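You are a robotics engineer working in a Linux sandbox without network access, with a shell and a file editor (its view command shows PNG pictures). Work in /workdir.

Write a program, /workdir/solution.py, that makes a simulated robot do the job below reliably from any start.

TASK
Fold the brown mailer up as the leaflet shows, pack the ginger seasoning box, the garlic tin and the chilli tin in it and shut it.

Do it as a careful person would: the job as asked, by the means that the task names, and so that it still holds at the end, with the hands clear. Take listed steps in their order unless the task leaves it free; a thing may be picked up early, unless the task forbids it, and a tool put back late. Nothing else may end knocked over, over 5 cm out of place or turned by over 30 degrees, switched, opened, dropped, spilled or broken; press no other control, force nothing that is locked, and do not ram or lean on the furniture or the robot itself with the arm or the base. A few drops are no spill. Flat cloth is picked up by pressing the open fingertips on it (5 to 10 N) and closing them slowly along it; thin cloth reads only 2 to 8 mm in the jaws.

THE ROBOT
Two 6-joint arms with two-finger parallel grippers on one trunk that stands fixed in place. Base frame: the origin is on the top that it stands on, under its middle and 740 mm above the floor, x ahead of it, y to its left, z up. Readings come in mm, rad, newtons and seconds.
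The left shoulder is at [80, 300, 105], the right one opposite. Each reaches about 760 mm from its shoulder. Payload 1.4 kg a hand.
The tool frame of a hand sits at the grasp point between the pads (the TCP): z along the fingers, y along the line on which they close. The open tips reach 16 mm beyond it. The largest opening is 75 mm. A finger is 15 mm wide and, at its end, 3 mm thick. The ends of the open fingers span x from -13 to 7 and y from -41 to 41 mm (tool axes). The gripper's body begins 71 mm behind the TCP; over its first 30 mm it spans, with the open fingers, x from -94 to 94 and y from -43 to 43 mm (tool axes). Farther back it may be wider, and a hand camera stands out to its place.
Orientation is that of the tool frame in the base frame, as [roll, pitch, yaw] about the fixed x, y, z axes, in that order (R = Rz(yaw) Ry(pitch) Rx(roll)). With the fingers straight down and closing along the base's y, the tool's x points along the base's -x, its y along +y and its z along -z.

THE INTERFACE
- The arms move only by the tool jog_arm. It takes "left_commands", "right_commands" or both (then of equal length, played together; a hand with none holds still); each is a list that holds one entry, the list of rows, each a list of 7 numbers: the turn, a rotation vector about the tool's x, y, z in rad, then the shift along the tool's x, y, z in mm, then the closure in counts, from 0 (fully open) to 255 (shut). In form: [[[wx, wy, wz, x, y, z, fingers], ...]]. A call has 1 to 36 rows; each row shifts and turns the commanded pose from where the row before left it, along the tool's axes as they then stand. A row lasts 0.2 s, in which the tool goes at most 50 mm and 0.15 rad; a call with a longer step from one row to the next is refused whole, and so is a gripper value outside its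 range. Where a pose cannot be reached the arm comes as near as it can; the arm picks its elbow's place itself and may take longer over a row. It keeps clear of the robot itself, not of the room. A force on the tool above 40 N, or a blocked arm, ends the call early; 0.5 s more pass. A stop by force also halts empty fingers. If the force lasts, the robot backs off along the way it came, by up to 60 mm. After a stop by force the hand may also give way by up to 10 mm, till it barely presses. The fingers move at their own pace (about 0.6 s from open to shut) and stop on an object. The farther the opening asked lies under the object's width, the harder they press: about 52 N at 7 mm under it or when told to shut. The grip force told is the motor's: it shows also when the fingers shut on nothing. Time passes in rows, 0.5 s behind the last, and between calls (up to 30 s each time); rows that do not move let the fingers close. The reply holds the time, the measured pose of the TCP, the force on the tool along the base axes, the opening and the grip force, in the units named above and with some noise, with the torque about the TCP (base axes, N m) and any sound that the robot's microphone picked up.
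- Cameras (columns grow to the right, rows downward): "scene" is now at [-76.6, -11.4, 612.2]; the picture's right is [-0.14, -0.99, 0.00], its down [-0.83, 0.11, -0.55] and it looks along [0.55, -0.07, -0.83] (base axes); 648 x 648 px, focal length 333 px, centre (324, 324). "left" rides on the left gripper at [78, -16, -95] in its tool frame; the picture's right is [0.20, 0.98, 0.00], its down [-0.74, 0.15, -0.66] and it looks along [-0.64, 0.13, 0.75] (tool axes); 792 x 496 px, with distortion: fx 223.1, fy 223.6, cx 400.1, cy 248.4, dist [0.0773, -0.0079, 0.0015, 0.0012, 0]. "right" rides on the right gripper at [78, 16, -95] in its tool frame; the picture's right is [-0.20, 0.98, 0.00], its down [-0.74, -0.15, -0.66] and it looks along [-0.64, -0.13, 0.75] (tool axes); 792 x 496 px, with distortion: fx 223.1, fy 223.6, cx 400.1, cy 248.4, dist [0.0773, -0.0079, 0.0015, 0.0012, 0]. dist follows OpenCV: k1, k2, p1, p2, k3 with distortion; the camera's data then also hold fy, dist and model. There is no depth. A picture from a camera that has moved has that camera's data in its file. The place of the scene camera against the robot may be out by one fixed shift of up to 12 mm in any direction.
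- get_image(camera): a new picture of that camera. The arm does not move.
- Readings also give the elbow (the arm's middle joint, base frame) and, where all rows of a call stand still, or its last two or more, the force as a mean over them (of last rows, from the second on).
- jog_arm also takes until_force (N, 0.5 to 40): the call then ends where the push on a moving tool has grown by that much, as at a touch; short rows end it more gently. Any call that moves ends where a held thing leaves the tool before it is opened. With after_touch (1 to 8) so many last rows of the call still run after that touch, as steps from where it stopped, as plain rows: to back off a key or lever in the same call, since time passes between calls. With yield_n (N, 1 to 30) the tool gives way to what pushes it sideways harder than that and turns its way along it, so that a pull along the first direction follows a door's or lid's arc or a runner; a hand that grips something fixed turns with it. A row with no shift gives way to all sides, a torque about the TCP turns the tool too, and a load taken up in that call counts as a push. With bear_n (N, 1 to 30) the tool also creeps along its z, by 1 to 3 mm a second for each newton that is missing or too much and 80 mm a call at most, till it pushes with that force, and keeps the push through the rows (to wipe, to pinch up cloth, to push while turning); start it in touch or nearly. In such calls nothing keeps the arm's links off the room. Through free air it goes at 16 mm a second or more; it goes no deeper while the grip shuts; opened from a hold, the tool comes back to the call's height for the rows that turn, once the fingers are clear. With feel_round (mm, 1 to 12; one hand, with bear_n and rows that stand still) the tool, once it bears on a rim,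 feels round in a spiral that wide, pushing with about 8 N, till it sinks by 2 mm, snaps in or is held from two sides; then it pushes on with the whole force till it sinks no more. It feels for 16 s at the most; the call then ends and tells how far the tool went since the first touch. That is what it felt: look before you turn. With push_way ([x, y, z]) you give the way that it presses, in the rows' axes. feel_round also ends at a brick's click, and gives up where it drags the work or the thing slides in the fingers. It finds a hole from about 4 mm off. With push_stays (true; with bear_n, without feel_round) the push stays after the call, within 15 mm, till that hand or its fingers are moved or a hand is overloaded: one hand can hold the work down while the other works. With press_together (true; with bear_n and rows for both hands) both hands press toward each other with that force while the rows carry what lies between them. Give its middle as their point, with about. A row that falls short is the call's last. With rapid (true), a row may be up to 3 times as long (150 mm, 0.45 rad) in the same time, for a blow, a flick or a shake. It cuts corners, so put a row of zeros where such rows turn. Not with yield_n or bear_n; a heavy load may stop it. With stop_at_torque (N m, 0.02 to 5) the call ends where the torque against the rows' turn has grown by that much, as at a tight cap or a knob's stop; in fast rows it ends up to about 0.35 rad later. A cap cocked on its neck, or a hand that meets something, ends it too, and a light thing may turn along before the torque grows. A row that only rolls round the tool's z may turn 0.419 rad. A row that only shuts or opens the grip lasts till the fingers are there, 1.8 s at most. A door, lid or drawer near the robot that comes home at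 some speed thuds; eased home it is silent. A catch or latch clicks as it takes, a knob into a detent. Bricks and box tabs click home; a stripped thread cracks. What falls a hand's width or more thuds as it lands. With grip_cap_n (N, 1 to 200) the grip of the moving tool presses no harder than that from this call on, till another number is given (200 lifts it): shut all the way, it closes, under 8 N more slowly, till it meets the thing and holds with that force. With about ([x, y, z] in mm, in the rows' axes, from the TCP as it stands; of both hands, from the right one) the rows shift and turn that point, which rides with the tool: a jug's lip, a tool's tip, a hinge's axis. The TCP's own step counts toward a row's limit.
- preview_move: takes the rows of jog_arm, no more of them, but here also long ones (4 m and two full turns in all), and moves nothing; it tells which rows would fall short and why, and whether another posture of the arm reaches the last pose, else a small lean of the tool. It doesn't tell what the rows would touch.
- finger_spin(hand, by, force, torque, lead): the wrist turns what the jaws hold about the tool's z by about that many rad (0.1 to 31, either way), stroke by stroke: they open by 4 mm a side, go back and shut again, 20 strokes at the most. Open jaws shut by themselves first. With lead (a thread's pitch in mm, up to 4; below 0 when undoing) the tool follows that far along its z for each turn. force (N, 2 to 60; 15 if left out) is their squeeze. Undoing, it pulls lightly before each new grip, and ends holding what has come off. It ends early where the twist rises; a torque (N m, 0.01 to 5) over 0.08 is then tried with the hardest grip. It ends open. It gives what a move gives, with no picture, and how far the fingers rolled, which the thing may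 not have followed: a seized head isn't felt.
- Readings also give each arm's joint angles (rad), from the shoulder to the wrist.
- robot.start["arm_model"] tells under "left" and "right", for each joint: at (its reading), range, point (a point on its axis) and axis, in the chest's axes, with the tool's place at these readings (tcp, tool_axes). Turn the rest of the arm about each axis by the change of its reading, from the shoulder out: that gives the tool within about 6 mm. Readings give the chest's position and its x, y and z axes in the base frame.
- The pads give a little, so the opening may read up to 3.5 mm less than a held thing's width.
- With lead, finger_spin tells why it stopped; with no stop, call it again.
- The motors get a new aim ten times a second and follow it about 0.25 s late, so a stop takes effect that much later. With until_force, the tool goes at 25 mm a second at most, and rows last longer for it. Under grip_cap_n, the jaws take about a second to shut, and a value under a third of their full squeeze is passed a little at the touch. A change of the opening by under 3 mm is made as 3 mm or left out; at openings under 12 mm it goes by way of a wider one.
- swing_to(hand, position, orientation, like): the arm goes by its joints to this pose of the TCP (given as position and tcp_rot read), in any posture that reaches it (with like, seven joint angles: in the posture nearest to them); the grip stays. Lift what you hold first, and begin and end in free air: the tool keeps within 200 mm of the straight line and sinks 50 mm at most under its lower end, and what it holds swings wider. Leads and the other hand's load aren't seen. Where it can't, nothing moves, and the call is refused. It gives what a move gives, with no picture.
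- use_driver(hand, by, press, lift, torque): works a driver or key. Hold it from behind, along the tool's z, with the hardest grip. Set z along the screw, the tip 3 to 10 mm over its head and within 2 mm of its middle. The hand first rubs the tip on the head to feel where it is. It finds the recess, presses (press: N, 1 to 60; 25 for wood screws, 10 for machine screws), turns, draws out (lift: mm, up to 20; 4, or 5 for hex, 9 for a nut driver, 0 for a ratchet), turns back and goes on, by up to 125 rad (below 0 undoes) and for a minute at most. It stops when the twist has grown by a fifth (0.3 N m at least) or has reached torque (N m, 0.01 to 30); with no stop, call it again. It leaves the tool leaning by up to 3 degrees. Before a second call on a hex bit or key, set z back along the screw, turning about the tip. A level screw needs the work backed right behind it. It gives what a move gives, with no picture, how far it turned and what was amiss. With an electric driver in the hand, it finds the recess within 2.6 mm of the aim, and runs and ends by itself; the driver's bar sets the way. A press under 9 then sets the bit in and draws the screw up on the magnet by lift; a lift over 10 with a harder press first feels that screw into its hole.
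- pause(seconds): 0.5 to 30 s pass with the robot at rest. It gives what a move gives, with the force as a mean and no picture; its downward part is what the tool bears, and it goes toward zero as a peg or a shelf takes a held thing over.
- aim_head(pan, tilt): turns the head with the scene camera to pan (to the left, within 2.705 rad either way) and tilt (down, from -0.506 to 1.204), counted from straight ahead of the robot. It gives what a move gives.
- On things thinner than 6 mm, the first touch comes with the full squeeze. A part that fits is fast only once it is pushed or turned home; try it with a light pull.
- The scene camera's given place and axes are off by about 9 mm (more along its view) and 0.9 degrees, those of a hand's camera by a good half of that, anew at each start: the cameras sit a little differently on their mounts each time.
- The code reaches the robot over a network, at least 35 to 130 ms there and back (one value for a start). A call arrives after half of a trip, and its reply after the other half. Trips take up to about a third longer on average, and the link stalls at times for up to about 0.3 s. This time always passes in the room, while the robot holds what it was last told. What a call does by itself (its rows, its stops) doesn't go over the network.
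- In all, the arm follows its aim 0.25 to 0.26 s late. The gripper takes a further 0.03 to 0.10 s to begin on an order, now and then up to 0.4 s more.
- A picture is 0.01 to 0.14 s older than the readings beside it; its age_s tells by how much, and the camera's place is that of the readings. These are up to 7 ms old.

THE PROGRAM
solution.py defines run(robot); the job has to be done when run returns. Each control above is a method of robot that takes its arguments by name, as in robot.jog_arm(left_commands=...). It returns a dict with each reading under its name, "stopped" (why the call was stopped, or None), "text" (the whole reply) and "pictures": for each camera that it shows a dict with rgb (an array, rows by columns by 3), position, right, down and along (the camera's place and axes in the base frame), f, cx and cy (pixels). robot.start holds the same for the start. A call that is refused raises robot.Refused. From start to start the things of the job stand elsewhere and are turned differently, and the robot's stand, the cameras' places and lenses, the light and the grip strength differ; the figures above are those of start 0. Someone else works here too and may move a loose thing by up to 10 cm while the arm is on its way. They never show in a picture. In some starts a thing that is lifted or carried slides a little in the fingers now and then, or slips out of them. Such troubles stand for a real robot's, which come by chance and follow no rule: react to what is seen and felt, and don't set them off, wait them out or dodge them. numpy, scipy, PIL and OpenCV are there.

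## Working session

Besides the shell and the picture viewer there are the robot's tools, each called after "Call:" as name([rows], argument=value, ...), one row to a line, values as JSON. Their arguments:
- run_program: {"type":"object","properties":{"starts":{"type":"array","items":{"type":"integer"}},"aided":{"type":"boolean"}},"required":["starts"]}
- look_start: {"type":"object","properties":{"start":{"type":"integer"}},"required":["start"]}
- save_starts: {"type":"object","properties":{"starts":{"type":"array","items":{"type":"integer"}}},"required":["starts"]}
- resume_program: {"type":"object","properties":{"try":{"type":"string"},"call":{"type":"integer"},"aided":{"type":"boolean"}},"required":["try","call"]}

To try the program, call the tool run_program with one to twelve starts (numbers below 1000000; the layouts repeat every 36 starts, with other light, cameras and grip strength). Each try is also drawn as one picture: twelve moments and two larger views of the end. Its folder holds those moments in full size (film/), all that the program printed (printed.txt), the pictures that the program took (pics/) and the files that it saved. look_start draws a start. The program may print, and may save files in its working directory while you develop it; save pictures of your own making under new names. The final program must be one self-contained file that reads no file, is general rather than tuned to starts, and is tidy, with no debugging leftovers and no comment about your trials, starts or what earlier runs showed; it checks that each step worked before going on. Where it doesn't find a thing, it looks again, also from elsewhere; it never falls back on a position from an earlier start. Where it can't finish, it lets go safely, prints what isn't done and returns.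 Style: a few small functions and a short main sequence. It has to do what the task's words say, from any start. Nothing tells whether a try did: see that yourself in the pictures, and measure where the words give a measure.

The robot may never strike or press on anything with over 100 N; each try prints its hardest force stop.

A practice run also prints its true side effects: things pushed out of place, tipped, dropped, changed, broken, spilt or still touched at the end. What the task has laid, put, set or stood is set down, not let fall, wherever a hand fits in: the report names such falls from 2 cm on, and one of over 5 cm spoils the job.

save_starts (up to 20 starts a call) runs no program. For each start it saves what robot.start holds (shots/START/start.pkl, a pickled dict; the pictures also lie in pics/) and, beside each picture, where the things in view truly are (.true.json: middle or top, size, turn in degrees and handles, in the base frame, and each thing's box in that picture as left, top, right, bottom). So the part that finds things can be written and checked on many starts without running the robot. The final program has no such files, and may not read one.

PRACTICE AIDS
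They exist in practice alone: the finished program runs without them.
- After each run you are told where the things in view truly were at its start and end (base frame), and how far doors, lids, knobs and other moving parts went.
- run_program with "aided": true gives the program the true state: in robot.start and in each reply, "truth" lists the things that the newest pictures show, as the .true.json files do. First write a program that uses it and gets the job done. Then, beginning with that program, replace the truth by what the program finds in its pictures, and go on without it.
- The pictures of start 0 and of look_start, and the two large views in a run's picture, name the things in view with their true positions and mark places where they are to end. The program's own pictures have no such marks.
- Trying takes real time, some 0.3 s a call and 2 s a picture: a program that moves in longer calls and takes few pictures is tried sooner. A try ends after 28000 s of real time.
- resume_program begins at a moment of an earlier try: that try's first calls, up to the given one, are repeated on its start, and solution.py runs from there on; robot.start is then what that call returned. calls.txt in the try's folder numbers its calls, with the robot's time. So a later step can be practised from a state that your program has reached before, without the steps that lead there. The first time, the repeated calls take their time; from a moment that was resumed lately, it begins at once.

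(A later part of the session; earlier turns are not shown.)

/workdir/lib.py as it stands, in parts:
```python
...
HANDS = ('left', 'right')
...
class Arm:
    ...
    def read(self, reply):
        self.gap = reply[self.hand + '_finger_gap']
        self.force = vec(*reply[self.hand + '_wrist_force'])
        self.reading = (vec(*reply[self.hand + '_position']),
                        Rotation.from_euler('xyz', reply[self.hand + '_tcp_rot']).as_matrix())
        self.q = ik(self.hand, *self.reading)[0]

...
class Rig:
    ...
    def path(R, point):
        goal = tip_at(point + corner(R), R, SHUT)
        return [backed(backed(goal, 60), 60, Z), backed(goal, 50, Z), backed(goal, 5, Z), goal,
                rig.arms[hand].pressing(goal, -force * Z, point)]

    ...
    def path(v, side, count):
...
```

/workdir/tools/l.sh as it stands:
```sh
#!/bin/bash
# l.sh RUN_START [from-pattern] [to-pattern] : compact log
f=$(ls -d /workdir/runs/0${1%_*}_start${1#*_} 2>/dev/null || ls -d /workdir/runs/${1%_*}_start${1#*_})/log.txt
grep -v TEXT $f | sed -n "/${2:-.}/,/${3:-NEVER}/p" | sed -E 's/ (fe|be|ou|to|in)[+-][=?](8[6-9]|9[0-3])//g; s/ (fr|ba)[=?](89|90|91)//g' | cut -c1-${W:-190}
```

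```bash
cd /workdir; cat > /tmp/desync.py <<'E'
import sys,pickle,glob,numpy as np
sys.path.insert(0,'/workdir')
from lib import *
def load(d):
    f=open(f'/workdir/runs/{d}/raw.pkl','rb'); out=[]
    while True:
        try: out.append(pickle.load(f))
        except EOFError: return out
if __name__=='__main__':
    d,a,b=sys.argv[1],int(sys.argv[2]),int(sys.argv[3])
    for n,name,k,r,st in load(d):
        if a<=n<=b and name not in('get_image',):
            s=f'#{n} {name} {[ (x[0],len(y[0])) for x,y in k.items() if x.endswith("commands")]}'
            if 'left_position' in r:
                for h in HANDS: s+=f' {h[0]}{np.round(np.array(r[h+"_position"])-st[h][0][0])}'
            t=[l[:230] for l in r['text'].split('\n') if l and not l.startswith(('clock','left_','right_','chest','head pan'))]
            print(s,t if name!='preview_move' or 'short' in r['text'] else '')
E
python3 /tmp/desync.py 055_start158 218 250 | cut -c1-420; echo; python3 /tmp/desync.py 055_start146 442 462 | cut -c1-420
```

```text
#218 jog_arm [('l', 11)] l[ 16. -29.  34.] r[-3. -5.  1.] ["left joints allow a turn about the tool's z of: [0.698, -3.491]", 'stops so far: 1, the hardest at 40 N']
#219 jog_arm [('l', 6)] l[ 24. -36.  41.] r[-3. -5.  1.] ["left joints allow a turn about the tool's z of: [0.698, -3.491]", 'stops so far: 1, the hardest at 40 N']
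#220 jog_arm [('l', 6)] l[ 27. -43.  45.] r[-3. -5.  1.] ["left joints allow a turn about the tool's z of: [0.698, -3.491]", 'stops so far: 1, the hardest at 40 N']
#221 jog_arm [('l', 29)] l[ 27. -42.  43.] r[-3. -5.  1.] ["left joints allow a turn about the tool's z of: [0.698, -3.491]", 'stops so far: 1, the hardest at 40 N']
#222 jog_arm [('l', 20)] l[ 1.  1. -1.] r[-3. -5.  1.] ["left joints allow a turn about the tool's z of: [1.396, -2.793]", 'stops so far: 1, the hardest at 40 N']
#223 jog_arm [('l', 5)] l[ 5. -0. -0.] r[-3. -5.  1.] ["left joints allow a turn about the tool's z of: [0.873, -3.491]", 'stops so far: 1, the hardest at 40 N']
#224 preview_move [('l', 1)] 
#225 preview_move [('l', 12)] 
#226 jog_arm [('l', 13)] l[ 0. -1. -2.] r[-3. -4.  1.] ["left joints allow a turn about the tool's z of: [1.571, -2.793]", 'stops so far: 1, the hardest at 40 N']
#229 preview_move [('l', 5)] 
#230 preview_move [('l', 10)] 
#231 jog_arm [('l', 11)] l[-4.  2. -2.] r[-3. -5.  1.] ["left joints allow a turn about the tool's z of: [1.745, -2.443]", 'stops so far: 1, the hardest at 40 N']
#232 jog_arm [('l', 7)] l[-1.  3. -0.] r[-3. -4.  1.] ["left joints allow a turn about the tool's z of: [1.571, -2.618]", 'stops so far: 1, the hardest at 40 N']
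#233 jog_arm [('l', 4)] l[-0.  1.  0.] r[-3. -4.  1.] ["left joints allow a turn about the tool's z of: [1.571, -2.618]", 'stops so far: 1, the hardest at 40 N']
#234 jog_arm [('l', 4)] l[ 0.  0. -1.] r[-3. -4.  1.] ["left joints allow a turn about the tool's z of: [1.571, -2.618]", 'stops so far: 1, the hardest at 40 N']
#235 jog_arm [('l', 17)] l[ 10. -19.  13.] r[-3. -4.  1.] ["left joints allow a turn about the tool's z of: [1.571, -2.618]", 'stops so far: 1, the hardest at 40 N']
#240 preview_move [('r', 10)] 
#241 preview_move [('r', 8)] 
#242 jog_arm [('r', 9)] l[ 10. -19.  13.] r[-15. -16.  -7.] ["right joints allow a turn about the tool's z of: [0.698, -1.222]", 'stops so far: 1, the hardest at 40 N']
#243 jog_arm [('r', 36)] l[ 10. -19.  13.] r[-19. -28. -18.] ["right joints allow a turn about the tool's z of: [3.142, -1.222]", 'stops so far: 1, the hardest at 40 N']
#244 jog_arm [('r', 10)] l[ 10. -19.  13.] r[-19. -27. -19.] ["right joints allow a turn about the tool's z of: [3.142, -1.222]", 'stops so far: 1, the hardest at 40 N']
#245 jog_arm [('r', 8)] l[ 10. -19.  13.] r[ -8.  -9. -17.] ["right joints allow a turn about the tool's z of: [3.316, -1.047]", 'stops so far: 1, the hardest at 40 N']
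#246 preview_move [('r', 1)] 
#247 preview_move [('r', 9)] 
#248 jog_arm [('r', 10)] l[ 10. -19.  13.] r[-1. -0. -0.] ['right hand out of reach, approached as far as the arm can: row 9 (row 9: joint 4 at its end (1 is at the shoulder); short by 4.0 mm and 0.017 rad)', "right joints allow a turn about the tool's z of: [2.269, -0.175]", 'stops so far: 1, the hardest at 40 N']
#249 preview_move [('l', 1)] 
#250 jog_arm [('l', 7)] l[ -6.  11. -12.] r[-0.  0.  0.] ["left joints allow a turn about the tool's z of: [1.571, -2.618]", 'stops so far: 1, the hardest at 40 N']

#442 jog_arm [('l', 17)] l[ 4. 18.  8.] r[-1.  2. -2.] ["left joints allow a turn about the tool's z of: [3.316, -0.698]", 'stops so far: 1, the hardest at 40 N']
#443 preview_move [('r', 1)] 
#444 jog_arm [('r', 7)] l[ 0. -0.  0.] r[ 5. -2.  4.] ["right joints allow a turn about the tool's z of: [2.269, -2.443]", 'stops so far: 1, the hardest at 40 N']
#445 preview_move [('l', 17)] 
#446 preview_move [('l', 20)] 
#447 preview_move [('l', 20)] 
#448 preview_move [('l', 20)] 
#449 preview_move [('r', 2)] 
#450 jog_arm [('l', 21), ('r', 21)] l[-12.  -4. -30.] r[ 0.  3. -0.] ["left joints allow a turn about the tool's z of: [2.443, -2.094]", "right joints allow a turn about the tool's z of: [2.094, -2.269]", 'stops so far: 1, the hardest at 40 N']
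#455 preview_move [('l', 1)] 
#456 preview_move [('l', 13)] 
#457 jog_arm [('l', 14)] l[-14.  -9. -41.] r[ 0.  3. -0.] ["left joints allow a turn about the tool's z of: [2.269, -1.92]", 'stops so far: 1, the hardest at 40 N']
#459 preview_move [('l', 3)] 
#460 preview_move [('l', 4)] 
#461 jog_arm [('l', 5)] l[-16. -16. -44.] r[ 0.  3. -0.] ["left joints allow a turn about the tool's z of: [2.269, -1.92]", 'stops so far: 1, the hardest at 40 N']
```

```bash
cd /workdir; python3 /tmp/desync.py 055_start158 208 218 | cut -c1-330; cat > /tmp/ds2.py <<'E'
import sys,glob; sys.path.insert(0,'/tmp')
from desync import *
from scipy.spatial.transform import Rotation as Ro
for d in sorted(glob.glob('/workdir/runs/05[345]_start*')):
    d=d.split('/')[-1]; prev=None; rows=load(d); out=[]
    for i,(n,name,k,r,st) in enumerate(rows):
        if name=='swing_to':
            h=k['hand']; R0=Ro.from_euler('xyz',k['orientation']); R1=Ro.from_euler('xyz',r[h+'_tcp_rot'])
            e=np.array(r[h+'_position'])-k['position']; a=np.degrees((R0.inv()*R1).magnitude())
            if np.linalg.norm(e)>3 or a>1.5: out.append(f'#{n}{h[0]}{np.round(e)}{a:.1f}')
        if name=='jog_arm' and r['stopped']:
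            m=[x[2]['hand'][0] for x in rows[i+1:i+3] if x[1]=='swing_to']
            if len(m)<2: out.append(f'#{n} only{m}')
    if out: print(d,*out)
E
python3 /tmp/ds2.py | cut -c1-260
```

```text
#208 jog_arm [('l', 34)] l[2. 0. 1.] r[3. 4. 2.] ["left joints allow a turn about the tool's z of: [1.222, -2.967]", 'stops so far: 1, the hardest at 40 N']
#209 jog_arm [('l', 17)] l[14. -0.  3.] r[3. 4. 2.] ["left joints allow a turn about the tool's z of: [1.222, -2.967]", 'stops so far: 1, the hardest at 40 N']
#210 jog_arm [('l', 4)] l[20. -1.  6.] r[3. 4. 2.] ["left joints allow a turn about the tool's z of: [1.047, -3.142]", 'stops so far: 1, the hardest at 40 N']
#211 jog_arm [('l', 2)] l[15. -8. 15.] r[3. 4. 2.] ["left joints allow a turn about the tool's z of: [1.047, -3.142]", 'stops so far: 1, the hardest at 40 N']
#212 jog_arm [('r', 2)] l[14. -8. 15.] r[-1.  0. -5.] ["right joints allow a turn about the tool's z of: [2.269, -2.269]", 'stops so far: 1, the hardest at 40 N']
#213 jog_arm [('r', 5)] l[14. -9. 16.] r[ -6.  -4. -19.] ["right joints allow a turn about the tool's z of: [2.269, -2.269]", 'stops so far: 1, the hardest at 40 N']
#214 preview_move [('r', 1)] 
#215 preview_move [('r', 7)] 
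#216 jog_arm [('r', 8)] l[ 14. -10.  16.] r[-3. -5.  1.] ["right joints allow a turn about the tool's z of: [2.094, 0.0]", 'stops so far: 1, the hardest at 40 N']
#217 jog_arm [('l', 15)] l[ 11. -22.  28.] r[-3. -5.  1.] ["left joints allow a turn about the tool's z of: [0.873, -3.491]", 'stops so far: 1, the hardest at 40 N']
#218 jog_arm [('l', 11)] l[ 16. -29.  34.] r[-3. -5.  1.] ["left joints allow a turn about the tool's z of: [0.698, -3.491]", 'stops so far: 1, the hardest at 40 N']
053_start108 #252r[5. 0. 6.]1.8
053_start115 #91l[-5.  0.  1.]1.0
053_start122 #134r[-5.  2.  1.]1.5
053_start131 #569l[ 5. -0.  4.]1.6
054_start131 #89l[-4.  0.  1.]1.0
054_start154 #89l[-4. -1.  1.]1.1 #103l[-4. -1.  1.]1.2
055_start146 #469l[2. 1. 4.]0.9
055_start151 #74l[-2. -0. -2.]0.7 #100l[-5. -1.  1.]1.2 #105l[ 2. -0.  3.]0.7
055_start158 #122r[-5.  2.  0.]1.4
055_start165 #79l[-3. -2.  1.]1.2
055_start167 #92l[-4.  1.  1.]1.2
```

```bash
cd /workdir; python3 /tmp/desync.py 055_start158 116 128 | cut -c1-400;  python3 /tmp/desync.py 055_start158 190 208 | cut -c1-100; W=120 tools/l.sh 55_158 '#199' '#217'
```

```text
#116 preview_move [('r', 1)] 
#117 jog_arm [('r', 2)] l[3. 0. 0.] r[ 1. -1.  1.] ["right joints allow a turn about the tool's z of: [3.142, -1.222]"]
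#118 jog_arm [('r', 7)] l[ 3. -0.  0.] r[-1. -1.  1.] ["right joints allow a turn about the tool's z of: [3.142, -1.222]"]
#119 jog_arm [('r', 5)] l[ 3. -0.  0.] r[-13.  -5.   9.] ["right joints allow a turn about the tool's z of: [3.142, -1.222]"]
#120 jog_arm [('r', 5)] l[3. 0. 1.] r[-19.  -2.  10.] ["right joints allow a turn about the tool's z of: [3.142, -1.222]", 'stops so far: 1, the hardest at 40 N', 'stopped in row 1 (right hand): the force on the tool passed its limit at 40 N (the readings are from after the stop); the commanded pose is now the measured one']
#121 swing_to [] l[0. 0. 0.] r[-22.  -1.  10.] ['stops so far: 1, the hardest at 40 N']
#122 swing_to [] l[0. 0. 0.] r[-5.  2.  0.] ['stops so far: 1, the hardest at 40 N']
#123 jog_arm [('l', 16), ('r', 16)] l[ 1. -0.  0.] r[ 8. -8. 14.] ["left joints allow a turn about the tool's z of: [2.269, -2.094]", "right joints allow a turn about the tool's z of: [2.618, -1.92]", 'stops so far: 1, the hardest at 40 N']
#124 jog_arm [('r', 4)] l[ 1. -0.  0.] r[-1.  1. -2.] ["right joints allow a turn about the tool's z of: [2.793, -1.745]", 'stops so far: 1, the hardest at 40 N']
#125 jog_arm [('r', 10)] l[ 1. -0.  0.] r[ 5. -1. -0.] ["right joints allow a turn about the tool's z of: [3.142, -1.222]", 'stops so far: 1, the hardest at 40 N']
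#128 preview_move [('r', 21)] 
#190 jog_arm [('r', 13)] l[ 0. -1.  0.] r[-2. -2.  1.] ["right joints allow a turn about the tool's 
#192 preview_move [('r', 12)] 
#193 jog_arm [('r', 13)] l[ 0. -1.  0.] r[ 0. -1. -2.] ["right joints allow a turn about the tool's 
#195 preview_move [('r', 21)] 
#196 jog_arm [('r', 22)] l[ 0. -1.  0.] r[4. 2. 1.] ["right joints allow a turn about the tool's z o
#199 preview_move [('r', 5)] 
#200 preview_move [('r', 8)] 
#201 jog_arm [('r', 9)] l[ 0. -1.  0.] r[-1. -2. -1.] ["right joints allow a turn about the tool's z
#202 jog_arm [('r', 11)] l[ 0. -1.  0.] r[-0. -2. -0.] ["right joints allow a turn about the tool's 
#203 jog_arm [('r', 15)] l[ 0. -1.  0.] r[30. 29. 27.] ["right hand out of reach, approached as far 
#204 preview_move [('l', 15)] 
#205 jog_arm [('l', 16)] l[-1.  1. -2.] r[0. 0. 0.] ["left joints allow a turn about the tool's z of
#206 jog_arm [('l', 6)] l[-1.  0.  0.] r[0. 0. 0.] ["left joints allow a turn about the tool's z of:
#207 jog_arm [('l', 4)] l[-4.  2.  1.] r[0. 0. 0.] ["left joints allow a turn about the tool's z of:
#208 jog_arm [('l', 34)] l[2. 0. 1.] r[3. 4. 2.] ["left joints allow a turn about the tool's z of: [
```

```bash
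cd /workdir; cat > /tmp/ds3.py <<'E'
import sys,glob,re; sys.path.insert(0,'/tmp')
from desync import *
for d in sorted(glob.glob('/workdir/runs/05[345]_start*')):
    L=open(d+'/log.txt').read(); d=d.split('/')[-1]; rows=load(d)
    for i,(n,name,k,r,st) in enumerate(rows):
        if name=='jog_arm' and 'out of reach' in r['text'] and not d.endswith('167'):
            t=[l for l in r['text'].split('\n') if 'out of reach' in l][0]
            tag=re.search(rf'#(?:{n}|{n+1}|{n+2}) (\w+) [LR]\(',L)
            print(d[1:3],d[-3:],n,tag and tag[1],[(x[0],len(y[0])) for x,y in k.items() if x.endswith("commands")],t.split('can: ')[1].replace('(1 is at the shoulder)','')[:130])
E
python3 /tmp/ds3.py; echo; grep -h "STOP stopped" runs/05[345]_start*/log.txt | grep -v "left the tool" | awk '{print $2}' | sort | uniq -c
```

```text
53 108 100 withdraw [('r', 7)] row 7 (row 7: joint 4 at its end ; short by 4.0 mm and 0.0 rad)
53 108 401 fold_front_ear [('r', 36)] row 5 (row 5: the arm would meet the robot's body; short by 9.0 mm and 0.0 rad)
54 108 648 withdraw [('l', 7)] row 1 (row 1: the arm can't take that pose from this posture; short by 0.0 mm and 0.087 rad)
55 151 102 lever [('r', 12), ('l', 12)] row 12 (row 12: the arm would meet the robot's body; short by 3.0 mm and 0.035 rad)
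55 158 203 fold_back [('r', 15)] row 15 (row 15: the arm would meet the robot's body; short by 3.0 mm and 0.017 rad)
55 158 248 stand_by [('r', 10)] row 9 (row 9: joint 4 at its end ; short by 4.0 mm and 0.017 rad)
55 160 612 drag_board [('l', 7)] row 6 (row 6: the arm would meet the robot's body; short by 6.0 mm and 0.0 rad)
55 160 613 drag_board [('l', 3)] row 1 (row 1: the arm would meet the robot's body; short by 8.0 mm and 0.017 rad)

      7 drag_board
      1 fold_tuck
     25 lever
      2 pick
      1 tuck_in
```

```bash
cd /workdir; W=140 tools/l.sh 55_160 'MARK make_room' 'MARK lay_out' | sed -E 's/\| T(\([^)]*\)).*/ \1/; s/gi\(.*B\(/B(/' | grep -v find_goods| head -24; W=140 tools/l.sh 55_160 '#661'  | sed -E 's/\| T(\([^)]*\)).*/ \1/; s/gi\(.*B\(/B(/' | grep -v find_goods | head -30; sed -n '/^class Board/,/^def panel_poses/p' src/c_box.py; ls runs/055_start160 runs/055_start160/film | head -40
```

```text
#70 t=74 MARK make_room  (214,-196,2)
#71 FIND find_table_edge  338.0 B(126,155,4)92
#74 make_room L(313,301,291) e(2,1,2) F(-1,-1,-1) g75   (214,-196,2)
#75 FIND find_board  ('(126,158,8)', 2) B(126,155,4)92
#79 drag_board L(123,157,79) e(-2,0,1) F(0,1,1) g75   (214,-196,2)
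#80 drag_board L(124,156,14) e(-2,-2,1) F(0,0,0) g75   (214,-196,2)
#81 drag_board L(124,156,13) e(-1,-2,0) F(0,0,1) g75   (214,-196,2)
#82 drag_board L(125,157,12) e(0,-1,-1) F(0,0,0) g75   (214,-196,2)
#83 drag_board L(128,162,3) e(-4,2,3) F(2,3,21) g74   (214,-196,2)
#84 drag_board L(274,255,5) e(-18,-7,7) F(-2,-6,18) g74   (214,-196,2)
#85 drag_board L(278,261,6) e(-26,-8,7) F(-4,-6,13) g74   (214,-196,2)
#86 drag_board L(283,266,6) e(-28,-4,7) F(-4,-4,10) g75   (214,-196,2)
#87 drag_board L(284,267,77) e(0,1,-1) F(0,0,-1) g75   (214,-196,2)
#89 drag_board L(311,303,289) e(0,3,1) F(-1,0,-1) g75   (214,-196,2)
#90 FIND find_board  ('(280,260,8)', 0) B(278,257,4)91
#92 make_room L(311,302,290) e(-1,2,1) F(0,0,0) g75   (214,-196,2)
#92 t=100 MARK lay_out  (214,-196,2)
#661 drag_board L(153,162,11) e(12,-5,2) F(5,-1,6) g75   (260,33,2)
#662 drag_board L(155,162,77) e(1,0,-1) F(0,0,-2) g75   (260,33,2)
#664 drag_board L(311,305,288) e(0,4,-1) F(0,0,0) g75   (260,33,2)
#665 FIND find_board  ('(159,159,8)', 0) B(162,158,4)90
#665 t=1005 PRINT Trouble at tidy - the board will not slide  (260,33,2)
#667 withdraw L(267,302,341) e(5,-1,3) F(0,1,-2) g75   (260,33,2)
#670 free_hands L(314,297,290) e(3,-3,1) F(0,0,2) g75 R(310,-300,289) e(-1,0,1) F(0,0,-1) g75   (260,33,2)
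#671 t=1011 LOOK s25 0.86 d(-2,-56,-1) fr:89/89  (260,33,2)
#673 tidy L(314,297,289) e(3,-3,1) F(0,1,2) g75   (260,33,2)
#674 FIND find_board  ('(159,159,8)', 0) B(162,158,4)90
#678 drag_board L(160,160,81) e(1,0,3) F(0,1,0) g75   (260,33,2)
#679 drag_board L(160,158,14) e(1,-1,1) F(0,2,1) g75   (260,33,2)
#680 drag_board L(160,158,13) e(1,-1,0) F(-1,0,0) g75   (260,33,2)
#681 drag_board L(162,161,5) e(-4,0,6) F(4,2,24) g74   (260,33,2)
#682 drag_board L(159,163,5) e(8,2,5) F(6,6,26) g74   (260,33,2)
#683 drag_board L(157,163,6) e(21,6,6) F(10,10,35) g74   (260,33,2)
#686 drag_board L(161,161,9) e(37,8,10) F(1,3,16) g74 STOP stopped in row 3 (left hand): the force on the tool passed i  (260,33,2)
#687 drag_board L(161,160,77) e(0,-1,-1) F(0,0,-2) g75   (260,33,2)
#689 drag_board L(312,304,291) e(0,4,2) F(1,-1,0) g75   (260,33,2)
#690 FIND find_board  ('(158,161,8)', 0) B(161,157,4)90
#690 t=1032 MARK end  (260,33,2)
class Board(namedtuple('Board', 'middle length')):
    """The board that the goods stand on: the middle of its top, and the heading of its length."""

    def cloud(self):
        """Points all over it, and over the strip that the goods take up."""
        flat = [(along, across, 18 * (abs(along) < 120 and abs(across) < 45))
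                for along in np.linspace(-140, 140, 29) for across in np.linspace(-65, 65, 13)]
        return self.middle + flat @ turn(Z, self.length).T

    @property
    def right_end(self):
        return self.cloud()[:, 1].min()

    def height_at(self, point):
        """The height of what a thing stands on at a point."""
        return BOARD_TOP * (abs((point - self.middle) @ turn(Z, self.length))[:2] < BOARD_CORNERS[-1, :2]).all()


def panel_poses(state):
runs/055_start160:
calls.txt
film
film.png
log.txt
mark_end.pkl
mark_fold_ears_left.pkl
mark_fold_ears_right.pkl
mark_fold_flaps_left.pkl
mark_fold_flaps_right.pkl
mark_lay_out.pkl
mark_make_room.pkl
mark_pack_chilli.pkl
mark_pack_garlic.pkl
mark_pack_garlic2.pkl
mark_pack_ginger.pkl
mark_raise_back_wall.pkl
mark_roll_side_left.pkl
mark_roll_side_right.pkl
mark_shut.pkl
mark_tidy.pkl
pics
printed.txt
raw.pkl
solution.py
v

runs/055_start160/film:
00_0s.png
01_100s.png
02_353s.png
03_549s.png
04_663s.png
05_710s.png
06_811s.png
07_913s.png
08_950s.png
09_986s.png
10_1012s.png
11_1032s.png
```

```bash
cd /workdir; sed -n '/^def match_edges/,/^def table_map/p' src/d_view.py; grep -h "looks_shut" runs/055_start*/log.txt | cut -c1-40; python3 tools/v.py -o b -n 3 55_146:655,656,657
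```

```text
def match_edges(view, state, reach):
    """Visible edge points with the pixel at which the picture shows them, and how many were looked for."""
    panel, flat, pixel, normal, on_card = outline(view, state)
    steps, strength = edge_strength(view, pixel, normal, on_card, reach)
    best = np.clip((strength * np.exp(-0.8 * (steps / reach) ** 2)).argmax(1), 1, len(steps) - 2)
    a, b, c = (strength[np.arange(len(best)), best + k] for k in (-1, 0, 1))
    offset = steps[best] + 0.5 * np.clip(0.5 * (a - c) / (a - 2 * b + c - 1e-6), -1, 1)
    found = b > 0.12
    return panel[found], flat[found], (pixel + offset[:, None] * normal)[found], normal[found], len(found)


def fit(views, state, spread, camera_spreads, reaches):
    """Fits the box's state and each camera's pose to the edges in the views.

    The spreads tell how far each may be off. Gives the state, and the share and the number of edge points that match."""
    free = np.flatnonzero(spread)
    poses = [(view.place, view.axes) for view in views]
    scale = np.r_[spread[free], np.repeat(camera_spreads, 3)]
    x, start = np.zeros(len(scale)), state.copy()

    def unpack(x):
        now = start.copy()
        now[free] += x[:len(free)]
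        return now, [(place + d[:3], axes @ rot(np.radians(d[3:])))
                     for (place, axes), d in zip(poses, x[len(free):].reshape(-1, 6))]

    def residuals(x):
        now, cameras = unpack(x)
        Rs, ts = panel_poses(now)
        return np.concatenate([x / scale] + [
            0.5 * ((view.project(np.einsum('nij,nj->ni', Rs[panel], flat) + ts[panel], *camera) - pixel)
                   * normal).sum(1)
            for view, camera, (panel, flat, pixel, normal, _) in zip(views, cameras, matches)])

    for reach in reaches:
        matches = [match_edges(view, state, reach) for view in views]
        x = solve(residuals, x, (reach / 4, max(reach / 12, 0.3)), slice(len(x), None))
        state, cameras = unpack(x)
        for view, camera in zip(views, cameras):
            view.place, view.axes = camera
    good = np.sum(abs(residuals(x)[len(x):]) < 0.6)
    return state, good / max(sum(m[4] for m in matches), 1), good


def search_place(view, state, shift, swivel):
    """Slides and turns the box's silhouette to where it best parts brown from what is not brown."""
    panel, flat, _, normal, on_card = outline(view, state)
    (Rs, ts), middle, across = panel_poses(state), vec(*state[:2], 0), (1.5 + shift / 50) * normal[~on_card]
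    points = (np.einsum('nij,nj->ni', Rs[panel], flat) + ts[panel] - middle)[~on_card]
    steps = np.linspace(-shift, shift, 2 * int(1.5 * shift ** 0.5) + 1)
    offsets, found = np.array([(x, y, 0) for x in steps for y in steps]), []
    for angle in np.linspace(-swivel, swivel, 11):
        at = view.project(points @ turn(Z, angle).T + middle + offsets[:, None])
        step = (view.sample(view.brown, at - across) - view.sample(view.brown, at + across)).clip(-0.3, 0.5)
        score = (step * (view.sample(view.hidden, at, 0) == 0)).sum(1)
        found.append((score.max(), *offsets[score.argmax(), :2], angle))
    return state + np.r_[max(found)[1:], np.zeros(16)]


def locate_camera(view, state):
    """How well a hand's camera finds its own pose by the blank's edges, and that place and those axes."""
    seeming, found = search_place(view, state, 45, 6), []
    R = turn(Z, state[2] - seeming[2])
    for view.place, view.axes in ((view.place, view.axes),
                                  (vec(*state[:2], 0) + R @ (view.place - vec(*seeming[:2], 0)), view.axes @ R.T)):
        _, share, matched = fit([view], state, np.zeros(19), (20, 5), (30, 25, 15, 15, 8, 4, 2.5))
        found.append((share * (matched > 80), view.place, view.axes))
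    return max(found, key=lambda f: f[0])


def edge_score(views, state):
    """How well the box's edges, in a state, lie on edges in the views."""
    strengths = [edge_strength(view, *outline(view, state)[2:], 1)[1].max(1) for view in views]
    return (np.concatenate(strengths).clip(0, 0.35) - 0.17).sum()


def measure(views, box, doubts, shift=25):
    """The box's state in the views (the scene first), and the share and the number of edge points that are found.

    The doubts give the range of angles in which a crease is sought afresh; all others are taken as near."""
    spread = np.r_[15, 15, 5, np.full(16, 2.5)]
    doubts = {name: span for name, span in doubts.items() if name not in box.locked}
    spread[[2 + NAMES.index(name) for name in doubts]] = 10
    spread[[2 + NAMES.index(name) for name in box.locked]] = 0
    box = box.bent({})
    for reaches in ((6, 4), (3, 2.5)):
        if reaches[0] > 3:
            box.state = search_place(views[0], box.state, shift, 5 + shift / 4)
        for name, (low, high) in doubts.items():
            angles, expected = np.arange(low, high + 1, 3), box[name]
            box[name] = max(angles, key=lambda a: edge_score(views, box.bent({name: a}).state) - abs(a - expected) / 300)
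        box.state, *quality = fit(views, box.state, spread, CAMERA_SPREADS[:len(views)], reaches)
    return box.state, *quality


def looks_shut(views, box):
    """Whether a shut lid fits the views (the scene first) better than one ajar or with its tuck flap outside."""
    def score(lid, tuck):
        return edge_score(views[1:], box.bent({'lid': lid, 'tuck': tuck}).state)

    box = box.bent({'lid': 91, 'tuck': 88})
    box.state, share, _ = fit(views, box.state, np.r_[15, 15, 5, np.zeros(16)], CAMERA_SPREADS, (6, 4, 3))
    others = [(lid, 179 - lid) for lid in range(58, 83, 3)] + [(lid, 72) for lid in (45, 65, 87)]
    return share > 0.55 and max(score(lid, 179 - lid) for lid in (86, 88, 91)) > max(score(*other) for other in others)


def table_map(view, height, step=5.0, area=((-200, 620), (-700, 760))):
#638 FIND looks_shut  True gi(267,19,12)
#657 FIND looks_shut  False gi(242,35,12
#694 FIND looks_shut  True gi(242,35,12)
#733 FIND looks_shut  True gi(265,34,12)
#605 FIND looks_shut  True gi(269,33,12)
#752 FIND looks_shut  True gi(259,32,12)
#598 FIND looks_shut  True gi(261,34,12)
#585 FIND looks_shut  True gi(268,32,12)
#586 FIND looks_shut  True gi(269,33,12)
#554 FIND looks_shut  True gi(266,32,12)
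#541 FIND looks_shut  True gi(268,30,12)
```

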